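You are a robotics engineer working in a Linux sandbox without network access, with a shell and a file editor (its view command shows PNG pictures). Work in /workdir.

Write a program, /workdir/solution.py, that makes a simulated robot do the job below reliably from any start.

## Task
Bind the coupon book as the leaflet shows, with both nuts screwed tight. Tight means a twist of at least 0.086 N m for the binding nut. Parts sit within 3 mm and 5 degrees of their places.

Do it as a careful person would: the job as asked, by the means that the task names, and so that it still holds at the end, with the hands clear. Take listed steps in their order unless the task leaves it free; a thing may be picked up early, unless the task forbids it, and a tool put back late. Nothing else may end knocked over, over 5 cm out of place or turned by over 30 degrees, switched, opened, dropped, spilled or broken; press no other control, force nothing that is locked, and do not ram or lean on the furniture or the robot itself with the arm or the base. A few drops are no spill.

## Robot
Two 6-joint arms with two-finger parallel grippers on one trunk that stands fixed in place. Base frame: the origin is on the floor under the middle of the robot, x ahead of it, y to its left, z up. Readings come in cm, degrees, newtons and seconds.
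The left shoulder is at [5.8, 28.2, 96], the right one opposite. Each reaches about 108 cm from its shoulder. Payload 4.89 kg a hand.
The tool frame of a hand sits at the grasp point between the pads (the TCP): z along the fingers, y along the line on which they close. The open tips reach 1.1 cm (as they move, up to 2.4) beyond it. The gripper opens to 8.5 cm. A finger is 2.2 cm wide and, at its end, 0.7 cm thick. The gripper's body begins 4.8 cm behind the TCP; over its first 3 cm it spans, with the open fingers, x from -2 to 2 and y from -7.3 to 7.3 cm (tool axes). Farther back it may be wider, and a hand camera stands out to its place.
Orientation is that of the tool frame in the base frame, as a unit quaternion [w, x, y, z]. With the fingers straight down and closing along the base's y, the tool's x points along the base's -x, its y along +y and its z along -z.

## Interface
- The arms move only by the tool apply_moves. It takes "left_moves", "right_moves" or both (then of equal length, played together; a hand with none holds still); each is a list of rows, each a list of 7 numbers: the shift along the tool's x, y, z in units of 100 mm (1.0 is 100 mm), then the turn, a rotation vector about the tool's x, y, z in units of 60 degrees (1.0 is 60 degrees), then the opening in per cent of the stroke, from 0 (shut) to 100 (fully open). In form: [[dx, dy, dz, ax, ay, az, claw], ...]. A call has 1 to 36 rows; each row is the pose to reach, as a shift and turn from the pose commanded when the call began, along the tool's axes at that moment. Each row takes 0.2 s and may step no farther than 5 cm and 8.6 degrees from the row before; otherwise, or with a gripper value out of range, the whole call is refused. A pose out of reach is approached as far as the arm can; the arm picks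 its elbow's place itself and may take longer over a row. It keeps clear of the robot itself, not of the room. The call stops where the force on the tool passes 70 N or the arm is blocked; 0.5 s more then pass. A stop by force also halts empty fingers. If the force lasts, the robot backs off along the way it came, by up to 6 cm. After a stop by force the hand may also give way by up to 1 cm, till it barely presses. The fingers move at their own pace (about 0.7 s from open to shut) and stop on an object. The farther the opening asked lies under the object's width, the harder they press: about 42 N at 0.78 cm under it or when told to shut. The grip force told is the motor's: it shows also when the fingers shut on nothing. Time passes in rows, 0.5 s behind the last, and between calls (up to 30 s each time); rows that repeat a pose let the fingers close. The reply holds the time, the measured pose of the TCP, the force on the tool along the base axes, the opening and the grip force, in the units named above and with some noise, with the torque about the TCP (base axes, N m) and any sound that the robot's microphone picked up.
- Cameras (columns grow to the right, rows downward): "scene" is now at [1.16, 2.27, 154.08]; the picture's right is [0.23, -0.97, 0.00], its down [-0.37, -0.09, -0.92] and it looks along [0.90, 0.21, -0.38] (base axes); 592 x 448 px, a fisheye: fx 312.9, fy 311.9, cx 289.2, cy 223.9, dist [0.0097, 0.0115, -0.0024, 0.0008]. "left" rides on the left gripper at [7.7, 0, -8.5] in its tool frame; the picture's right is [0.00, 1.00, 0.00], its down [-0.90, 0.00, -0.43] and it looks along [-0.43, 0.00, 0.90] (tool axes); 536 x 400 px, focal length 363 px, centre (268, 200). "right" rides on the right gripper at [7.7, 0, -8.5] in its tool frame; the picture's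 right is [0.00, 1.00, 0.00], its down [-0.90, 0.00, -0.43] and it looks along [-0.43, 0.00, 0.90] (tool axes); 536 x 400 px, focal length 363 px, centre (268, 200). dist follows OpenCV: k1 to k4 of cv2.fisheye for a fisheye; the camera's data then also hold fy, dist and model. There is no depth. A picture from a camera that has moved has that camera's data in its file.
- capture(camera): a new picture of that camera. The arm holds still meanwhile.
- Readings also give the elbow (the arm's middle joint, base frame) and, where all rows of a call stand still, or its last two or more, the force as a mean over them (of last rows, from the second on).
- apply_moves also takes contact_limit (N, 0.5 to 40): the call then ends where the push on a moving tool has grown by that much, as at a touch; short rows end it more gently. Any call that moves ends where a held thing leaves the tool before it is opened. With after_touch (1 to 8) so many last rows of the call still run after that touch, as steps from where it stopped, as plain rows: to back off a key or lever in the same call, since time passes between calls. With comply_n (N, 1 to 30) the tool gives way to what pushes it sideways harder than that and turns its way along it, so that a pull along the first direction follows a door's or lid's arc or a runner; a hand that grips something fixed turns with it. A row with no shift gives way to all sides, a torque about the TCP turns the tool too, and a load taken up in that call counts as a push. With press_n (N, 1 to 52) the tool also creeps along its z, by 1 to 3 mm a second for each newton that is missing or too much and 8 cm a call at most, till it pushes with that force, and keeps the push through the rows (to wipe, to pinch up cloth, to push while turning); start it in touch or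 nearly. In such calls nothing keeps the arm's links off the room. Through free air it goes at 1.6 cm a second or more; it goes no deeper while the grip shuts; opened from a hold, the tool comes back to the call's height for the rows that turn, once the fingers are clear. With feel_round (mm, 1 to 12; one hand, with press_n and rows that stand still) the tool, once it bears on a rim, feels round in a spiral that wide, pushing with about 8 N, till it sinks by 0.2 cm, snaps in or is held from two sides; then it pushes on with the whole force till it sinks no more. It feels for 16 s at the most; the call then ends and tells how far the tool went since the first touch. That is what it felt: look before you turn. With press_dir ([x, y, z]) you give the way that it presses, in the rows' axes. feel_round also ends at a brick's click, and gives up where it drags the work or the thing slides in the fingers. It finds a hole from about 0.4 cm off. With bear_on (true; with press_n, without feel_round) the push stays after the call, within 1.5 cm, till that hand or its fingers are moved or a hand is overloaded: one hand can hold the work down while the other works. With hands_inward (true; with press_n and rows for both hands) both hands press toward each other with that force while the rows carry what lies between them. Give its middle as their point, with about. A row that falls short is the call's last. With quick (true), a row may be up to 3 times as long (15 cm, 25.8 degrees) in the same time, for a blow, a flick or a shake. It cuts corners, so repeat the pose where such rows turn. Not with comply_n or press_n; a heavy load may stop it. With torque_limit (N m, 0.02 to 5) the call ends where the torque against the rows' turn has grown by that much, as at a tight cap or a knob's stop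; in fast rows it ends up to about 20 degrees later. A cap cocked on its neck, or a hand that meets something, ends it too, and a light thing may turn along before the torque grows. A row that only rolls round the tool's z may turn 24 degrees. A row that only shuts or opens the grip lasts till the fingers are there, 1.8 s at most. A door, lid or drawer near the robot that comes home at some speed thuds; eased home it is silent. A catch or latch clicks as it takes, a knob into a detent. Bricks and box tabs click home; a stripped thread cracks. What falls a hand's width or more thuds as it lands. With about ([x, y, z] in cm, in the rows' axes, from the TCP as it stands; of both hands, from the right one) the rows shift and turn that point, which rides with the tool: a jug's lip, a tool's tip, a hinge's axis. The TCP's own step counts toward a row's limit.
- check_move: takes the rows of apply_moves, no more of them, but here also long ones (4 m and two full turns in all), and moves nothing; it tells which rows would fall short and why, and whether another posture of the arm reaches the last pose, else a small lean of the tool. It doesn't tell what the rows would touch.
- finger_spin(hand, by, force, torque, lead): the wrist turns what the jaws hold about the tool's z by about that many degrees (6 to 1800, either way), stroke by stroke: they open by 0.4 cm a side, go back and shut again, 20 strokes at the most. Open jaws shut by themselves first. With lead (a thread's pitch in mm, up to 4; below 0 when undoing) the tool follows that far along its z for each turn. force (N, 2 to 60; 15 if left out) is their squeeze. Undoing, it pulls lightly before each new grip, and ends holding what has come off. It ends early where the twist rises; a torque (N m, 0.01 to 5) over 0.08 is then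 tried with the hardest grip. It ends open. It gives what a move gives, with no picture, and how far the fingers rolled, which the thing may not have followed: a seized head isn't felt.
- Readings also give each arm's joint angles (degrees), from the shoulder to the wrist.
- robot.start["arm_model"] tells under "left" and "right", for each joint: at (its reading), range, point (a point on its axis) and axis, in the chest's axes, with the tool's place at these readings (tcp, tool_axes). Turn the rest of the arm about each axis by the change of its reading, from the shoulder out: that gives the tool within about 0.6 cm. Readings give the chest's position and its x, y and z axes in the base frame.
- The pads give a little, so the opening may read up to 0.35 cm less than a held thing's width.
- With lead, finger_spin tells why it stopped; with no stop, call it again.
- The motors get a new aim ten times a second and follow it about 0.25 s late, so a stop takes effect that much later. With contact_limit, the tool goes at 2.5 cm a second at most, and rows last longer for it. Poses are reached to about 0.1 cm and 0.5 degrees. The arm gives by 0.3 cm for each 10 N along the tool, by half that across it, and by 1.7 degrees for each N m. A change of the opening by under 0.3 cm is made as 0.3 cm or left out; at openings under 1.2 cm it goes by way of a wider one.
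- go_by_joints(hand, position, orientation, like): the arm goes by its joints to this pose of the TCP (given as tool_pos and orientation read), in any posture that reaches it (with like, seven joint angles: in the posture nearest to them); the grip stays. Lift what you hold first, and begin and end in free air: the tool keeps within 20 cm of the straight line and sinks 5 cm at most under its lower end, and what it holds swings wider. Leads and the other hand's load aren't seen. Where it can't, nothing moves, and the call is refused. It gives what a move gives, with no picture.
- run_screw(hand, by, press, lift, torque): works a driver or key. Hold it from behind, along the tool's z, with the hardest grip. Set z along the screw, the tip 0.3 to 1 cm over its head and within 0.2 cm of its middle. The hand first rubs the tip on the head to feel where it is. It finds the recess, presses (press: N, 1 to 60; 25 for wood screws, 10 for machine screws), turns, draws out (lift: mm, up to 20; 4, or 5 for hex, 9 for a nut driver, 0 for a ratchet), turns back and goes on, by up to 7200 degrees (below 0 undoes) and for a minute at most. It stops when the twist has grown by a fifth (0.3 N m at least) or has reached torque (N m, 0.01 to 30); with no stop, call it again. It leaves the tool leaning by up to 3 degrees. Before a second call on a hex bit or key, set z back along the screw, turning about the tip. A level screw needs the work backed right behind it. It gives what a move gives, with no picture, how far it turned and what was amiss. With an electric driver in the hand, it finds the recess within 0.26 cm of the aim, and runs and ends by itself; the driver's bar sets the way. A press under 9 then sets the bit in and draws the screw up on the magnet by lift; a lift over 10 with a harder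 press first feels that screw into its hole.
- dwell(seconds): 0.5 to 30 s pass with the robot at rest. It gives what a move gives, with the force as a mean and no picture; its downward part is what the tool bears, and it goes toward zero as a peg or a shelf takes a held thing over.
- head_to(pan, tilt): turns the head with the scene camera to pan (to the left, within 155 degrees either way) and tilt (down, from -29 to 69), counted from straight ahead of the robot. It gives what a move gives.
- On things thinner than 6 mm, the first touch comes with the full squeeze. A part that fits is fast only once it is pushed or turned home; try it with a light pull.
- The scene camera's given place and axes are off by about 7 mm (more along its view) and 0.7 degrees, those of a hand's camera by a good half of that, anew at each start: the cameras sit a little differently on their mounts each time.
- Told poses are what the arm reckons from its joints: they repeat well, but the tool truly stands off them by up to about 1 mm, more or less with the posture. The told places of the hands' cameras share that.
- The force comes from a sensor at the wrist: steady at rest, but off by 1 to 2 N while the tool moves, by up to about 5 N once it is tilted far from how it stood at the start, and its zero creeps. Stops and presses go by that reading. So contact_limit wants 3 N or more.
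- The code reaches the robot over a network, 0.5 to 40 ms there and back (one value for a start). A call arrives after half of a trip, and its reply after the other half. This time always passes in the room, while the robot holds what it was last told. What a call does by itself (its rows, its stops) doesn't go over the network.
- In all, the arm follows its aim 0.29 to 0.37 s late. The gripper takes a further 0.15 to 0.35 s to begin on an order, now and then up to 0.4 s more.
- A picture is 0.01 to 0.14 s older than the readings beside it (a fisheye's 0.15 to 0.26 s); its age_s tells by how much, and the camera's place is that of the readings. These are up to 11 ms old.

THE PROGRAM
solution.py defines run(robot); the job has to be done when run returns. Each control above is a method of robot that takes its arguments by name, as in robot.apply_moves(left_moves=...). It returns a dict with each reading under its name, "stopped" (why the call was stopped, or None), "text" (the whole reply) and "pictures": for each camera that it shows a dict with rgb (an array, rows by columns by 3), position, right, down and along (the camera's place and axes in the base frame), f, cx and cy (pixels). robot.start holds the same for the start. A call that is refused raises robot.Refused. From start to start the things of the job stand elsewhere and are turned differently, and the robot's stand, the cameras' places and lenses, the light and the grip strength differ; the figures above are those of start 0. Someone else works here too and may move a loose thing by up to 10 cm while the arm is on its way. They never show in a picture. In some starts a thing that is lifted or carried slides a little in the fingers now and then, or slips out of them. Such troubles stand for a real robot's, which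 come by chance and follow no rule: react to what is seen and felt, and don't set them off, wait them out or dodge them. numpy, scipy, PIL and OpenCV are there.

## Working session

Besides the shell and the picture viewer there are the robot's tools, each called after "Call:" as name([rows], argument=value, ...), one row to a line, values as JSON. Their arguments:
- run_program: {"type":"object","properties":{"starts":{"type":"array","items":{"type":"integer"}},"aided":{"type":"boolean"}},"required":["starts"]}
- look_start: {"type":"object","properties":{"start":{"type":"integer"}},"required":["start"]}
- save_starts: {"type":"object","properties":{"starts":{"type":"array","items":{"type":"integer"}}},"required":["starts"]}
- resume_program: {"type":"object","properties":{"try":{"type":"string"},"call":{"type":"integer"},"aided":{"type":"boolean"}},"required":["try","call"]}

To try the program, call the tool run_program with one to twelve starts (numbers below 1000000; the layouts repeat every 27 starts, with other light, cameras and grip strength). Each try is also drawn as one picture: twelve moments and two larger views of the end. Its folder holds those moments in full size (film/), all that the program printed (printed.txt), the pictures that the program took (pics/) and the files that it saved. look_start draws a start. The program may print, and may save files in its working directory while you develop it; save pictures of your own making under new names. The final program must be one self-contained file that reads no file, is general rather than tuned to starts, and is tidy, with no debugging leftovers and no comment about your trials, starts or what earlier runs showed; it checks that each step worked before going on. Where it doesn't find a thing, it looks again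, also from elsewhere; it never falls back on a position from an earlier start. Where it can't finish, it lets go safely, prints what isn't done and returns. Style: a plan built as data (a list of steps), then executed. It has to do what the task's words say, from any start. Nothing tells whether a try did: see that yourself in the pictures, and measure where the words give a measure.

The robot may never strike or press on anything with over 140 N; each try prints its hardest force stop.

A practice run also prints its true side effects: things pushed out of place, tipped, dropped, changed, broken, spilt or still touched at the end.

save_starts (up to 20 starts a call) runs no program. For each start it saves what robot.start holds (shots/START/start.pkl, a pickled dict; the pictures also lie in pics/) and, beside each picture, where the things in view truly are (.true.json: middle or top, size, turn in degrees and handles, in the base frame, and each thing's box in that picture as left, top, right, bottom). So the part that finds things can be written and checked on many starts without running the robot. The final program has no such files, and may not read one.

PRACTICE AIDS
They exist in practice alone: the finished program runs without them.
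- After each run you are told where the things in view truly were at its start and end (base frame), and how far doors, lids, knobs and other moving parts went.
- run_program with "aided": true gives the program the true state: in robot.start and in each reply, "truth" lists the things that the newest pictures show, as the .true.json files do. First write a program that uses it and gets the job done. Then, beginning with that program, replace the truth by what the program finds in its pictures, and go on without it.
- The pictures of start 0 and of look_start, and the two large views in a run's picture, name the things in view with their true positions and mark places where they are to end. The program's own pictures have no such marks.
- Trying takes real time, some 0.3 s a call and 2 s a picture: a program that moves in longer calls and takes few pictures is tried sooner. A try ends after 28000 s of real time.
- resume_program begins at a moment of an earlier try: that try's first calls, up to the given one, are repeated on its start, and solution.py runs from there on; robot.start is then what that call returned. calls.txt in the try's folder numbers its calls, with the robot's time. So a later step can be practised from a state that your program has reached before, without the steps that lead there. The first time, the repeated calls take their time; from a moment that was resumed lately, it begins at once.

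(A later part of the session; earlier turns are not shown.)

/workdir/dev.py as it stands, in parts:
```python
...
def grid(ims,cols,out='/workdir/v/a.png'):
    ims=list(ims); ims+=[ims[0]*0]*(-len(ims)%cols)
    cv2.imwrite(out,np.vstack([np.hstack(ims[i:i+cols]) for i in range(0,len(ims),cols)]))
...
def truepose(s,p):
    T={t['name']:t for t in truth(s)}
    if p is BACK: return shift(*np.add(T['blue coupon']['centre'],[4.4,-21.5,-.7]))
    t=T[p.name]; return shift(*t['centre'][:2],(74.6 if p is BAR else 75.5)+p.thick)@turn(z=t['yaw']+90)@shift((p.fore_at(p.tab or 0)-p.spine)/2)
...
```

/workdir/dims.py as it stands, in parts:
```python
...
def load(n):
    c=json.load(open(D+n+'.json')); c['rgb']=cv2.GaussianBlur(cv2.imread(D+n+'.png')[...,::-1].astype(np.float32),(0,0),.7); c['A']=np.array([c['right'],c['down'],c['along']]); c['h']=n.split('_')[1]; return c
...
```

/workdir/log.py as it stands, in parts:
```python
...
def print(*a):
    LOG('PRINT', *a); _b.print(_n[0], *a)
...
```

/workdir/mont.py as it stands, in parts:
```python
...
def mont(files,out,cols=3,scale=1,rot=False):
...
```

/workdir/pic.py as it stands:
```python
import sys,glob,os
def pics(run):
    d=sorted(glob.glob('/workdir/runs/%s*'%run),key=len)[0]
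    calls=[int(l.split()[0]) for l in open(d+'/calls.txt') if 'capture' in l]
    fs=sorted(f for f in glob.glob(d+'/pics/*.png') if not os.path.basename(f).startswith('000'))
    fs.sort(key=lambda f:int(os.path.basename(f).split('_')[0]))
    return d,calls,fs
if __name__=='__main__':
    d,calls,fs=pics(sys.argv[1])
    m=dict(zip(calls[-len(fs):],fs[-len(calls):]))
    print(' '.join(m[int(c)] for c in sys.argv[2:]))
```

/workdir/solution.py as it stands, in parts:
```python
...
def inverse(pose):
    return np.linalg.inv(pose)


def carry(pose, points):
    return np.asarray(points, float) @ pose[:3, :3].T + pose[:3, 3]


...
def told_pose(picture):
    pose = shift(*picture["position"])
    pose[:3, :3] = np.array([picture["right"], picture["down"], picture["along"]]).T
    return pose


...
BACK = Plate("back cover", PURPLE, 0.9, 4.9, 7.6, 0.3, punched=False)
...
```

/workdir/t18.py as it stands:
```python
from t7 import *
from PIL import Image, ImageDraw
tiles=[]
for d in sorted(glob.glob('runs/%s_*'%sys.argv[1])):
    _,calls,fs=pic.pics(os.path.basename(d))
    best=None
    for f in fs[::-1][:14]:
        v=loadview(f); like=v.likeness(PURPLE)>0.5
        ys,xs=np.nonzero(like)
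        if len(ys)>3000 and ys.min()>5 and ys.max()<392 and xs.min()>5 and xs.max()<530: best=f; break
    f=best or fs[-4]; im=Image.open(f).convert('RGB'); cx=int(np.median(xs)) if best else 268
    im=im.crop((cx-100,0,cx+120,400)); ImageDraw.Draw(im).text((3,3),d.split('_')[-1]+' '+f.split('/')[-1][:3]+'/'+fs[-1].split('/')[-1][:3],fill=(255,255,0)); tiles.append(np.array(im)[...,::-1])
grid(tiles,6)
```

View /workdir/v/a.png

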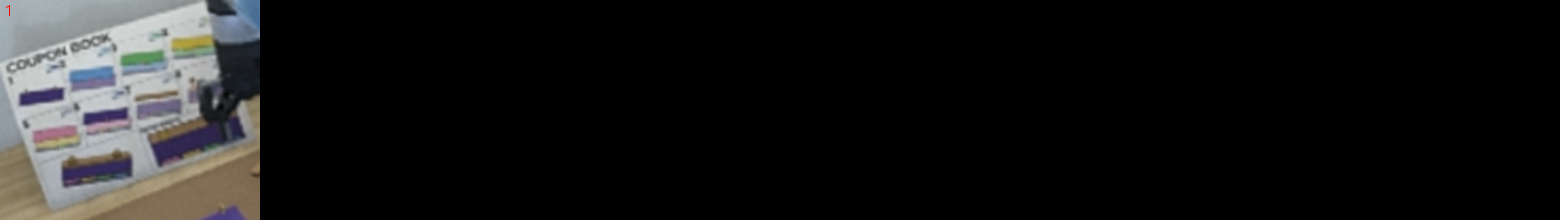

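Call:
run_program(starts=[137,138,139,143,146,147,148,149,152,153,155,156])

```text
start 137: the program ran to its end; ended at 774 s after 414 calls; force stops 0; side effects: none; picture: runs/037_start137/film.png
truly, at the start (base frame, cm): blue coupon middle [81.3, 16.7, 75.6], turned -90.0 degrees; green coupon middle [72.4, -26.3, 75.6], turned -90.0 degrees; yellow coupon middle [72.5, 16.7, 75.6], turned -90.0 degrees; pink coupon middle [81.2, -26.3, 75.6], turned -90.0 degrees; front cover middle [90.5, 16.7, 75.6], turned -90.0 degrees; binding bar middle [74.3, -1.1, 75.0], turned 95.0 degrees; binding nut middle [92.8, -14.1, 75.2], turned 21.0 degrees; binding nut middle [94.5, -29.8, 75.2], turned -174.0 degrees; back cover middle [83.7, -4.8, 76.0], turned -90.0 degrees; brown work board middle [83.7, -4.8, 74.7], turned -90.0 degrees
truly, at the end (base frame, cm): blue coupon middle [83.7, -4.8, 75.0], turned -90.0 degrees; green coupon middle [83.7, -4.9, 75.2], turned -90.0 degrees; yellow coupon middle [83.6, -4.9, 75.4], turned -90.0 degrees; pink coupon middle [83.7, -4.9, 75.6], turned -90.0 degrees; front cover middle [84.1, -4.9, 75.8], turned -90.0 degrees; binding bar middle [85.7, -4.9, 76.4], turned 90.0 degrees; binding nut middle [85.8, 0.2, 77.5], turned -149.0 degrees
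Trying to screw the first nut tight: the binding nut slipped out of the fingers.
A nut is tight, with a twist of 0.185 N m.
A nut is tight, with a twist of 0.220 N m.

start 138: the program ran to its end; ended at 856 s after 471 calls; force stops 0; side effects: none; picture: runs/037_start138/film.png
truly, at the start (base frame, cm): blue coupon middle [76.3, 16.7, 75.6], turned -90.0 degrees; green coupon middle [67.4, -26.3, 75.6], turned -90.0 degrees; yellow coupon middle [67.5, 16.7, 75.6], turned -90.0 degrees; pink coupon middle [76.2, -26.3, 75.6], turned -90.0 degrees; front cover middle [85.5, 16.7, 75.6], turned -90.0 degrees; binding bar middle [89.0, -27.1, 75.0], turned -89.0 degrees; binding nut middle [90.7, -12.3, 75.2], turned 70.0 degrees; binding nut middle [68.6, 0.3, 75.2], turned 27.0 degrees; back cover middle [78.7, -4.8, 76.0], turned -90.0 degrees; brown work board middle [78.7, -4.8, 74.7], turned -90.0 degrees
truly, at the end (base frame, cm): blue coupon middle [78.8, -5.0, 75.0], turned -90.0 degrees; green coupon middle [78.8, -4.9, 75.2], turned -90.0 degrees; yellow coupon middle [78.7, -4.9, 75.4], turned -90.0 degrees; pink coupon middle [78.8, -4.9, 75.6], turned -90.0 degrees; front cover middle [79.1, -4.9, 75.8], turned -90.0 degrees; binding bar middle [80.8, -4.9, 76.4], turned -90.0 degrees; binding nut middle [80.8, -9.9, 77.5], turned -69.0 degrees; binding nut middle [80.8, 0.1, 77.5], turned -103.0 degrees
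Trying to put the blue coupon on the posts: the blue coupon slipped out of the fingers.
Trying to put the blue coupon on the posts: the blue coupon slipped out of the fingers.
Trying to put the yellow coupon on the posts: the yellow coupon slipped out of the fingers.
A nut is tight, with a twist of 0.210 N m.
A nut is tight, with a twist of 0.205 N m.

start 139: the program ran to its end; ended at 718 s after 369 calls; force stops 0; side effects: none; picture: runs/037_start139/film.png
truly, at the start (base frame, cm): blue coupon middle [76.3, 11.7, 75.6], turned -90.0 degrees; green coupon middle [67.4, -31.3, 75.6], turned -90.0 degrees; yellow coupon middle [67.5, 11.7, 75.6], turned -90.0 degrees; pink coupon middle [76.2, -31.3, 75.6], turned -90.0 degrees; front cover middle [85.5, 11.7, 75.6], turned -90.0 degrees; binding bar middle [86.7, -27.8, 75.0], turned -116.0 degrees; binding nut middle [67.2, -8.8, 75.2], turned 77.0 degrees; binding nut middle [69.6, -4.1, 75.2], turned -153.0 degrees; back cover middle [78.7, -9.8, 76.0], turned -90.0 degrees; brown work board middle [78.7, -9.8, 74.7], turned -90.0 degrees
truly, at the end (base frame, cm): blue coupon middle [78.6, -9.8, 75.0], turned -90.0 degrees; green coupon middle [78.6, -9.8, 75.2], turned -90.0 degrees; yellow coupon middle [78.6, -9.8, 75.4], turned -90.0 degrees; pink coupon middle [78.6, -9.8, 75.6], turned -90.0 degrees; front cover middle [79.0, -9.8, 75.8], turned -90.0 degrees; binding bar middle [80.7, -9.8, 76.4], turned 90.0 degrees; binding nut middle [80.7, -4.8, 77.5], turned -57.0 degrees; binding nut middle [80.7, -14.8, 77.5], turned 67.0 degrees
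A nut is tight, with a twist of 0.230 N m.
A nut is tight, with a twist of 0.165 N m.

start 143: the program ran to its end; ended at 738 s after 385 calls; force stops 0; side effects: none; picture: runs/037_start143/film.png
truly, at the start (base frame, cm): blue coupon middle [81.3, 11.7, 75.6], turned -90.0 degrees; green coupon middle [72.4, -31.3, 75.6], turned -90.0 degrees; yellow coupon middle [72.5, 11.7, 75.6], turned -90.0 degrees; pink coupon middle [81.2, -31.3, 75.6], turned -90.0 degrees; front cover middle [90.5, 11.7, 75.6], turned -90.0 degrees; binding bar middle [86.8, -35.6, 75.0], turned 95.0 degrees; binding nut middle [96.7, -26.6, 75.2], turned -153.0 degrees; binding nut middle [75.0, -10.0, 75.2], turned 41.0 degrees; back cover middle [83.7, -9.8, 76.0], turned -90.0 degrees; brown work board middle [83.7, -9.8, 74.7], turned -90.0 degrees
truly, at the end (base frame, cm): blue coupon middle [83.7, -9.7, 75.0], turned -91.0 degrees; green coupon middle [83.7, -9.8, 75.2], turned -90.0 degrees; yellow coupon middle [83.7, -9.7, 75.4], turned -90.0 degrees; pink coupon middle [83.8, -9.8, 75.6], turned -90.0 degrees; front cover middle [84.1, -9.7, 75.8], turned -91.0 degrees; binding bar middle [85.8, -9.7, 76.4], turned 90.0 degrees; binding nut middle [85.8, -4.7, 77.5], turned -85.0 degrees
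A nut is tight, with a twist of 0.180 N m.
A nut is tight, with a twist of 0.215 N m.

start 146: the program ran to its end; ended at 762 s after 393 calls; force stops 0; side effects: none; picture: runs/037_start146/film.png
truly, at the start (base frame, cm): blue coupon middle [76.3, 16.7, 75.6], turned -90.0 degrees; green coupon middle [67.4, -26.3, 75.6], turned -90.0 degrees; yellow coupon middle [67.5, 16.7, 75.6], turned -90.0 degrees; pink coupon middle [76.2, -26.3, 75.6], turned -90.0 degrees; front cover middle [85.5, 16.7, 75.6], turned -90.0 degrees; binding bar middle [88.8, -32.1, 75.0], turned -154.0 degrees; binding nut middle [93.5, -8.8, 75.2], turned -54.0 degrees; binding nut middle [70.8, -15.2, 75.2], turned 21.0 degrees; back cover middle [78.7, -4.8, 76.0], turned -90.0 degrees; brown work board middle [78.7, -4.8, 74.7], turned -90.0 degrees
truly, at the end (base frame, cm): blue coupon middle [78.6, -4.8, 75.0], turned -91.0 degrees; green coupon middle [78.6, -4.8, 75.2], turned -91.0 degrees; yellow coupon middle [78.6, -4.8, 75.4], turned -91.0 degrees; pink coupon middle [78.6, -4.8, 75.6], turned -91.0 degrees; front cover middle [79.0, -4.8, 75.8], turned -91.0 degrees; binding bar middle [80.7, -4.8, 76.4], turned 89.0 degrees; binding nut middle [80.6, -9.8, 77.5], turned 142.0 degrees; binding nut middle [80.8, 0.2, 77.5], turned -113.0 degrees
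A nut is tight, with a twist of 0.215 N m.
A nut is tight, with a twist of 0.195 N m.

start 147: the program ran to its end; ended at 701 s after 360 calls; force stops 0; side effects: none; picture: runs/037_start147/film.png
truly, at the start (base frame, cm): blue coupon middle [81.3, 1.7, 75.6], turned -90.0 degrees; green coupon middle [72.4, -41.3, 75.6], turned -90.0 degrees; yellow coupon middle [72.5, 1.7, 75.6], turned -90.0 degrees; pink coupon middle [81.2, -41.3, 75.6], turned -90.0 degrees; front cover middle [90.5, 1.7, 75.6], turned -90.0 degrees; binding bar middle [75.5, -20.6, 75.0], turned 97.0 degrees; binding nut middle [90.5, -30.1, 75.2], turned -168.0 degrees; binding nut middle [69.6, -17.5, 75.2], turned -34.0 degrees; back cover middle [83.7, -19.8, 76.0], turned -90.0 degrees; brown work board middle [83.7, -19.8, 74.7], turned -90.0 degrees
truly, at the end (base frame, cm): blue coupon middle [83.7, -20.0, 75.0], turned -90.0 degrees; yellow coupon middle [83.7, -20.0, 75.4], turned -90.0 degrees; front cover middle [84.1, -20.0, 75.8], turned -90.0 degrees; binding bar middle [85.8, -20.0, 76.4], turned 90.0 degrees; back cover middle [83.8, -20.0, 76.0], turned -90.0 degrees; brown work board middle [83.7, -19.8, 74.7], turned -90.0 degrees
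A nut is tight, with a twist of 0.200 N m.
A nut is tight, with a twist of 0.165 N m.

start 148: the program ran to its end; ended at 735 s after 383 calls; force stops 0; side effects: none; picture: runs/037_start148/film.png
truly, at the start (base frame, cm): blue coupon middle [81.3, 11.7, 75.6], turned -90.0 degrees; green coupon middle [72.4, -31.3, 75.6], turned -90.0 degrees; yellow coupon middle [72.5, 11.7, 75.6], turned -90.0 degrees; pink coupon middle [81.2, -31.3, 75.6], turned -90.0 degrees; front cover middle [90.5, 11.7, 75.6], turned -90.0 degrees; binding bar middle [92.4, -39.1, 75.0], turned -79.0 degrees; binding nut middle [71.0, -6.2, 75.2], turned -99.0 degrees; back cover middle [83.7, -9.8, 76.0], turned -90.0 degrees; brown work board middle [83.7, -9.8, 74.7], turned -90.0 degrees
truly, at the end (base frame, cm): blue coupon middle [83.7, -9.9, 75.0], turned -90.0 degrees; green coupon middle [83.7, -9.9, 75.2], turned -90.0 degrees; yellow coupon middle [83.7, -9.9, 75.4], turned -90.0 degrees; pink coupon middle [83.7, -10.0, 75.6], turned -90.0 degrees; front cover middle [84.1, -9.9, 75.8], turned -90.0 degrees; binding bar middle [85.8, -10.0, 76.4], turned -90.0 degrees; binding nut middle [85.7, -14.9, 77.5], turned 125.0 degrees; binding nut middle [85.8, -4.9, 77.5], turned 11.0 degrees
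Trying to put the binding bar on the posts: the binding bar slipped out of the fingers.
A nut is tight, with a twist of 0.165 N m.
A nut is tight, with a twist of 0.195 N m.

start 149: the program ran to its end; ended at 689 s after 369 calls; force stops 0; side effects: none; picture: runs/037_start149/film.png
truly, at the start (base frame, cm): blue coupon middle [76.3, 21.7, 75.6], turned -90.0 degrees; green coupon middle [67.4, -21.3, 75.6], turned -90.0 degrees; yellow coupon middle [67.5, 21.7, 75.6], turned -90.0 degrees; pink coupon middle [76.2, -21.3, 75.6], turned -90.0 degrees; front cover middle [85.5, 21.7, 75.6], turned -90.0 degrees; binding bar middle [87.6, -16.5, 75.0], turned -108.0 degrees; binding nut middle [68.9, 6.5, 75.2], turned -96.0 degrees; binding nut middle [64.6, 7.4, 75.2], turned -169.0 degrees; back cover middle [78.7, 0.2, 76.0], turned -90.0 degrees; brown work board middle [78.7, 0.2, 74.7], turned -90.0 degrees
truly, at the end (base frame, cm): blue coupon middle [78.6, 0.2, 75.0], turned -90.0 degrees; green coupon middle [78.6, 0.2, 75.2], turned -90.0 degrees; yellow coupon middle [78.6, 0.2, 75.4], turned -90.0 degrees; pink coupon middle [78.6, 0.2, 75.6], turned -91.0 degrees; front cover middle [79.0, 0.2, 75.8], turned -91.0 degrees; binding bar middle [80.6, 0.2, 76.4], turned -91.0 degrees; binding nut middle [80.6, -4.8, 77.5], turned 56.0 degrees
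A nut is tight, with a twist of 0.175 N m.
A nut is tight, with a twist of 0.245 N m.

start 152: the program ran to its end; ended at 742 s after 389 calls; force stops 0; side effects: none; picture: runs/037_start152/film.png
truly, at the start (base frame, cm): blue coupon middle [76.3, 11.7, 75.6], turned -90.0 degrees; green coupon middle [67.4, -31.3, 75.6], turned -90.0 degrees; yellow coupon middle [67.5, 11.7, 75.6], turned -90.0 degrees; pink coupon middle [76.2, -31.3, 75.6], turned -90.0 degrees; front cover middle [85.5, 11.7, 75.6], turned -90.0 degrees; binding bar middle [86.1, -41.0, 75.0], turned 95.0 degrees; binding nut middle [92.2, -21.0, 75.2], turned 172.0 degrees; binding nut middle [85.0, -17.0, 75.2], turned -117.0 degrees; back cover middle [78.7, -9.8, 76.0], turned -90.0 degrees; brown work board middle [78.7, -9.8, 74.7], turned -90.0 degrees
truly, at the end (base frame, cm): blue coupon middle [78.6, -9.8, 75.0], turned -90.0 degrees; green coupon middle [78.6, -9.9, 75.2], turned -90.0 degrees; yellow coupon middle [78.6, -9.9, 75.4], turned -90.0 degrees; pink coupon middle [78.6, -9.8, 75.6], turned -90.0 degrees; front cover middle [79.0, -9.8, 75.8], turned -90.0 degrees; binding bar middle [80.7, -9.9, 76.4], turned -90.0 degrees; binding nut middle [80.8, -4.9, 77.5], turned 113.0 degrees
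A nut is tight, with a twist of 0.180 N m.
A nut is tight, with a twist of 0.180 N m.

start 153: the program ran to its end; ended at 768 s after 396 calls; force stops 0; side effects: none; picture: runs/037_start153/film.png
truly, at the start (base frame, cm): blue coupon middle [81.3, 16.7, 75.6], turned -90.0 degrees; green coupon middle [72.4, -26.3, 75.6], turned -90.0 degrees; yellow coupon middle [72.5, 16.7, 75.6], turned -90.0 degrees; pink coupon middle [81.2, -26.3, 75.6], turned -90.0 degrees; front cover middle [90.5, 16.7, 75.6], turned -90.0 degrees; binding bar middle [97.2, -31.0, 75.0], turned 3.0 degrees
truly, at the end (base frame, cm): blue coupon middle [83.6, -4.8, 75.0], turned -90.0 degrees; green coupon middle [83.6, -4.8, 75.2], turned -90.0 degrees; yellow coupon middle [83.6, -4.8, 75.4], turned -90.0 degrees; pink coupon middle [83.6, -4.8, 75.6], turned -90.0 degrees; front cover middle [84.0, -4.8, 75.8], turned -90.0 degrees; binding bar middle [85.7, -4.9, 76.4], turned -90.0 degrees; binding nut middle [85.7, 0.2, 77.5], turned -95.0 degrees
A nut is tight, with a twist of 0.200 N m.
A nut is tight, with a twist of 0.200 N m.

start 155: the program ran to its end; ended at 726 s after 383 calls; force stops 0; side effects: none; picture: runs/037_start155/film.png
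truly, at the start (base frame, cm): blue coupon middle [76.3, 6.7, 75.6], turned -90.0 degrees; green coupon middle [67.4, -36.3, 75.6], turned -90.0 degrees; yellow coupon middle [67.4, 6.7, 75.6], turned -90.0 degrees; pink coupon middle [76.3, -36.3, 75.6], turned -90.0 degrees; front cover middle [85.4, 6.7, 75.6], turned -90.0 degrees; binding bar middle [84.2, -44.8, 75.0], turned 103.0 degrees; binding nut middle [89.9, -36.5, 75.2], turned -130.0 degrees; binding nut middle [89.5, -43.6, 75.2], turned 39.0 degrees; back cover middle [78.7, -14.8, 76.0], turned -90.0 degrees; brown work board middle [78.7, -14.8, 74.7], turned -90.0 degrees
truly, at the end (base frame, cm): blue coupon middle [78.7, -14.7, 75.0], turned -90.0 degrees; green coupon middle [78.7, -14.7, 75.2], turned -90.0 degrees; yellow coupon middle [78.7, -14.7, 75.4], turned -90.0 degrees; pink coupon middle [78.6, -14.7, 75.6], turned -90.0 degrees; front cover middle [79.1, -14.7, 75.8], turned -90.0 degrees; binding bar middle [80.7, -14.8, 76.4], turned -90.0 degrees; back cover middle [78.7, -14.8, 76.0], turned -90.0 degrees; brown work board middle [78.7, -14.8, 74.7], turned -90.0 degrees
A nut is tight, with a twist of 0.185 N m.
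A nut is tight, with a twist of 0.210 N m.

start 156: the program ran to its end; ended at 724 s after 371 calls; force stops 0; side effects: none; picture: runs/037_start156/film.png
truly, at the start (base frame, cm): blue coupon middle [76.3, 1.7, 75.6], turned -90.0 degrees; green coupon middle [67.4, -41.3, 75.6], turned -90.0 degrees; yellow coupon middle [67.5, 1.7, 75.6], turned -90.0 degrees; pink coupon middle [76.2, -41.3, 75.6], turned -90.0 degrees; front cover middle [85.5, 1.7, 75.6], turned -90.0 degrees; binding bar middle [91.2, -47.4, 75.0], turned -60.0 degrees; binding nut middle [67.4, -24.7, 75.2], turned 135.0 degrees; binding nut middle [91.5, -26.1, 75.2], turned -8.0 degrees; back cover middle [78.7, -19.8, 76.0], turned -90.0 degrees; brown work board middle [78.7, -19.8, 74.7], turned -90.0 degrees
truly, at the end (base frame, cm): blue coupon middle [78.7, -19.8, 75.0], turned -90.0 degrees; yellow coupon middle [78.7, -19.8, 75.4], turned -90.0 degrees; front cover middle [79.1, -19.8, 75.8], turned -90.0 degrees; binding bar middle [80.8, -19.7, 76.4], turned 90.0 degrees; brown work board middle [78.7, -19.8, 74.7], turned -90.0 degrees
A nut is tight, with a twist of 0.225 N m.
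A nut is tight, with a twist of 0.200 N m.
```

```bash
cd /workdir && python3 t18.py 037 && cp v/a.png v/ends.png && cat > t19.py <<'EOF'
from dev import *
tiles=[]
for s in range(27):
    c=json.load(open(f'shots/{s}/pics/000_scene.json')); im=cv2.imread(f'shots/{s}/pics/000_scene.png')
    b=truepose(s,BACK)[:3,3]; mid=np.array([b[0]+28,b[1],87.3])
    u,v=np.meshgrid(np.linspace(-27,27,230),np.linspace(-19,19,160))
    P=mid+u[...,None]*[0,-1,0]+v[...,None]*np.array([-.26,0,-.97])
    q=carry(inverse(told_pose(c)),P).reshape(-1,1,3)
    K=np.array([[c['f'],0,c['cx']],[0,c.get('fy',c['f']),c['cy']],[0,0,1.]])
    px=cv2.fisheye.projectPoints(q,np.zeros(3),np.zeros(3),K,np.array(c['dist'],float))[0].reshape(160,230,2).astype(np.float32)
    tiles.append(cv2.putText(cv2.remap(im,px,None,cv2.INTER_CUBIC),str(s),(3,15),0,.5,(0,0,255)))
grid(tiles,7,'/workdir/v/leaf.png')
EOF
python3 t19.py; python3 - <<'EOF'
import pic,mont
d,calls,fs=pic.pics('036_start157'); m=dict(zip(calls[-len(fs):],fs[-len(calls):])); ks=[k for k in m if 132<k<175]; print(ks)
mont.mont([m[k] for k in ks[:8]],'v/b.png',4,0.75)
EOF
cmp solution.py runs/037_start156/solution.py && echo same
```

```text
[134, 137, 139, 141, 147, 150, 159, 161, 163, 165, 167, 169, 174]
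same
```

View /workdir/v/ends.png

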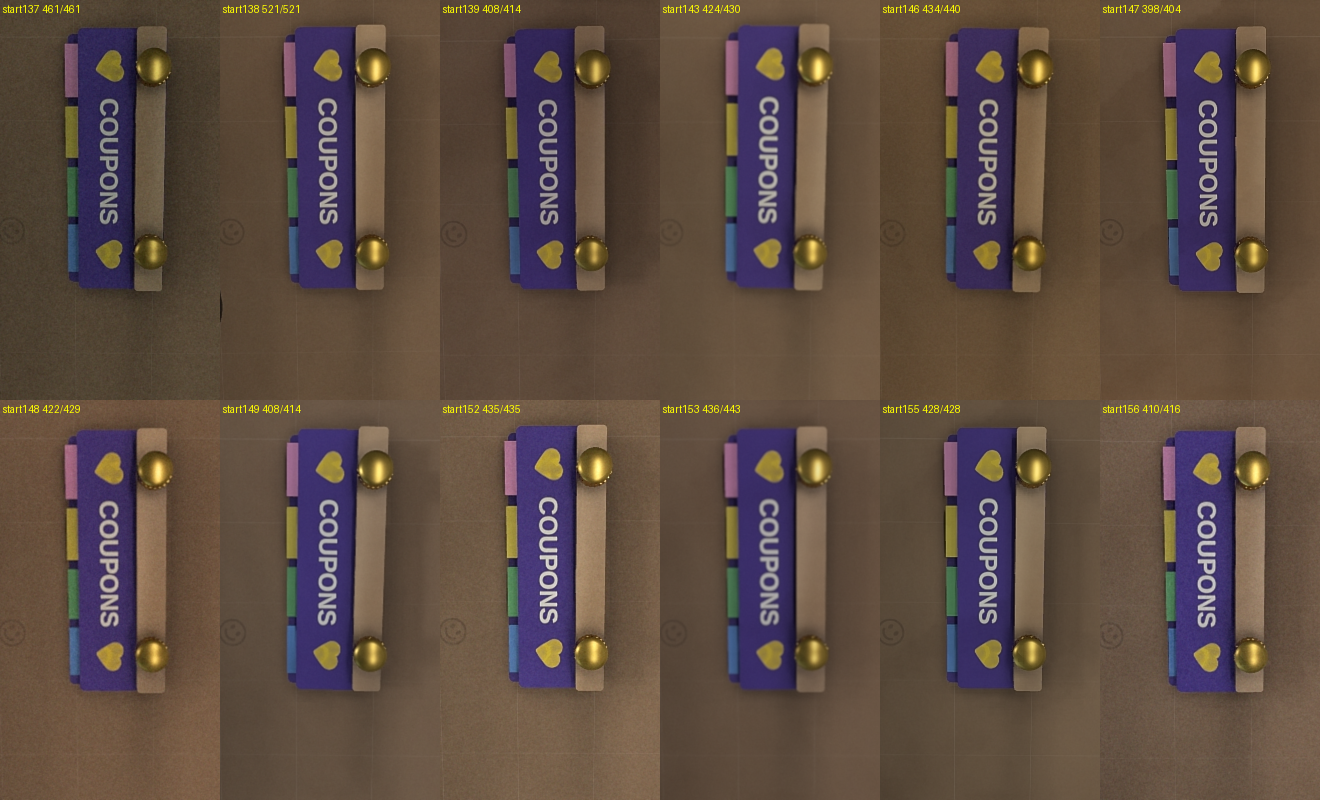

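View /workdir/v/leaf.png

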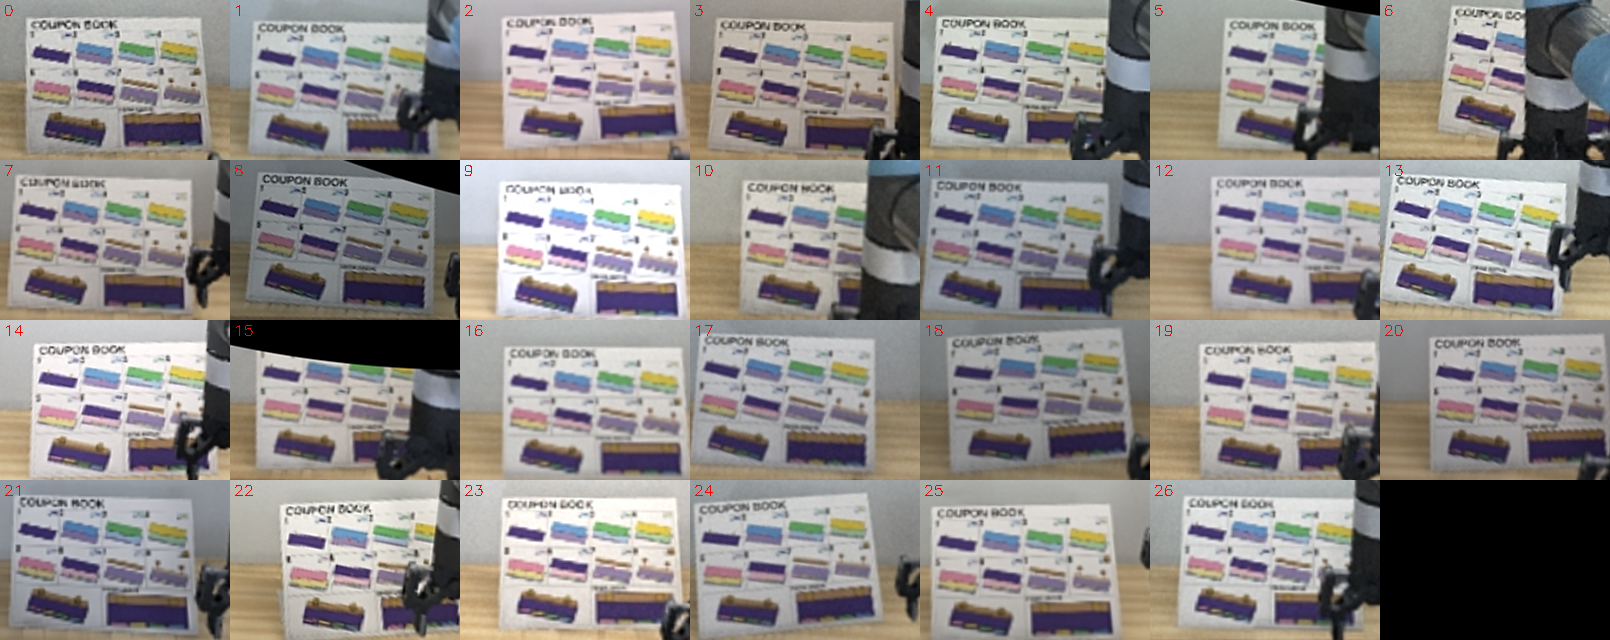

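View /workdir/v/b.png

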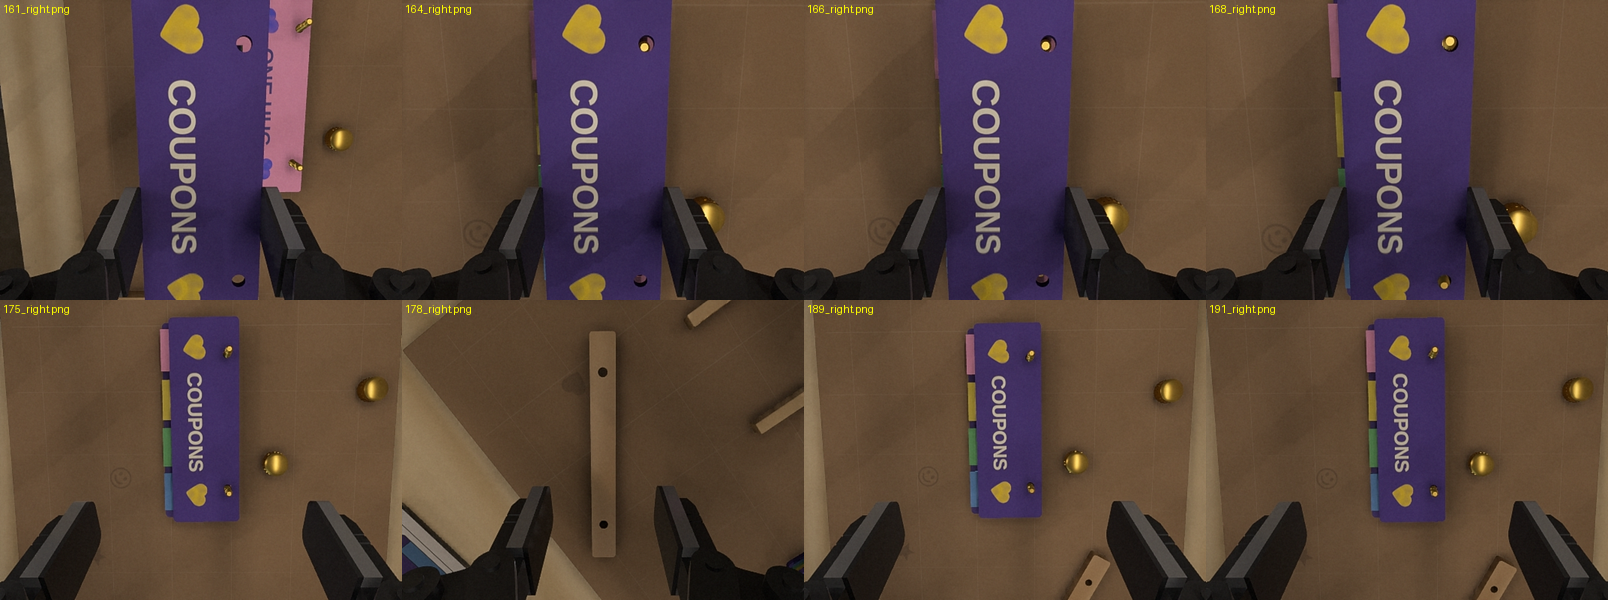

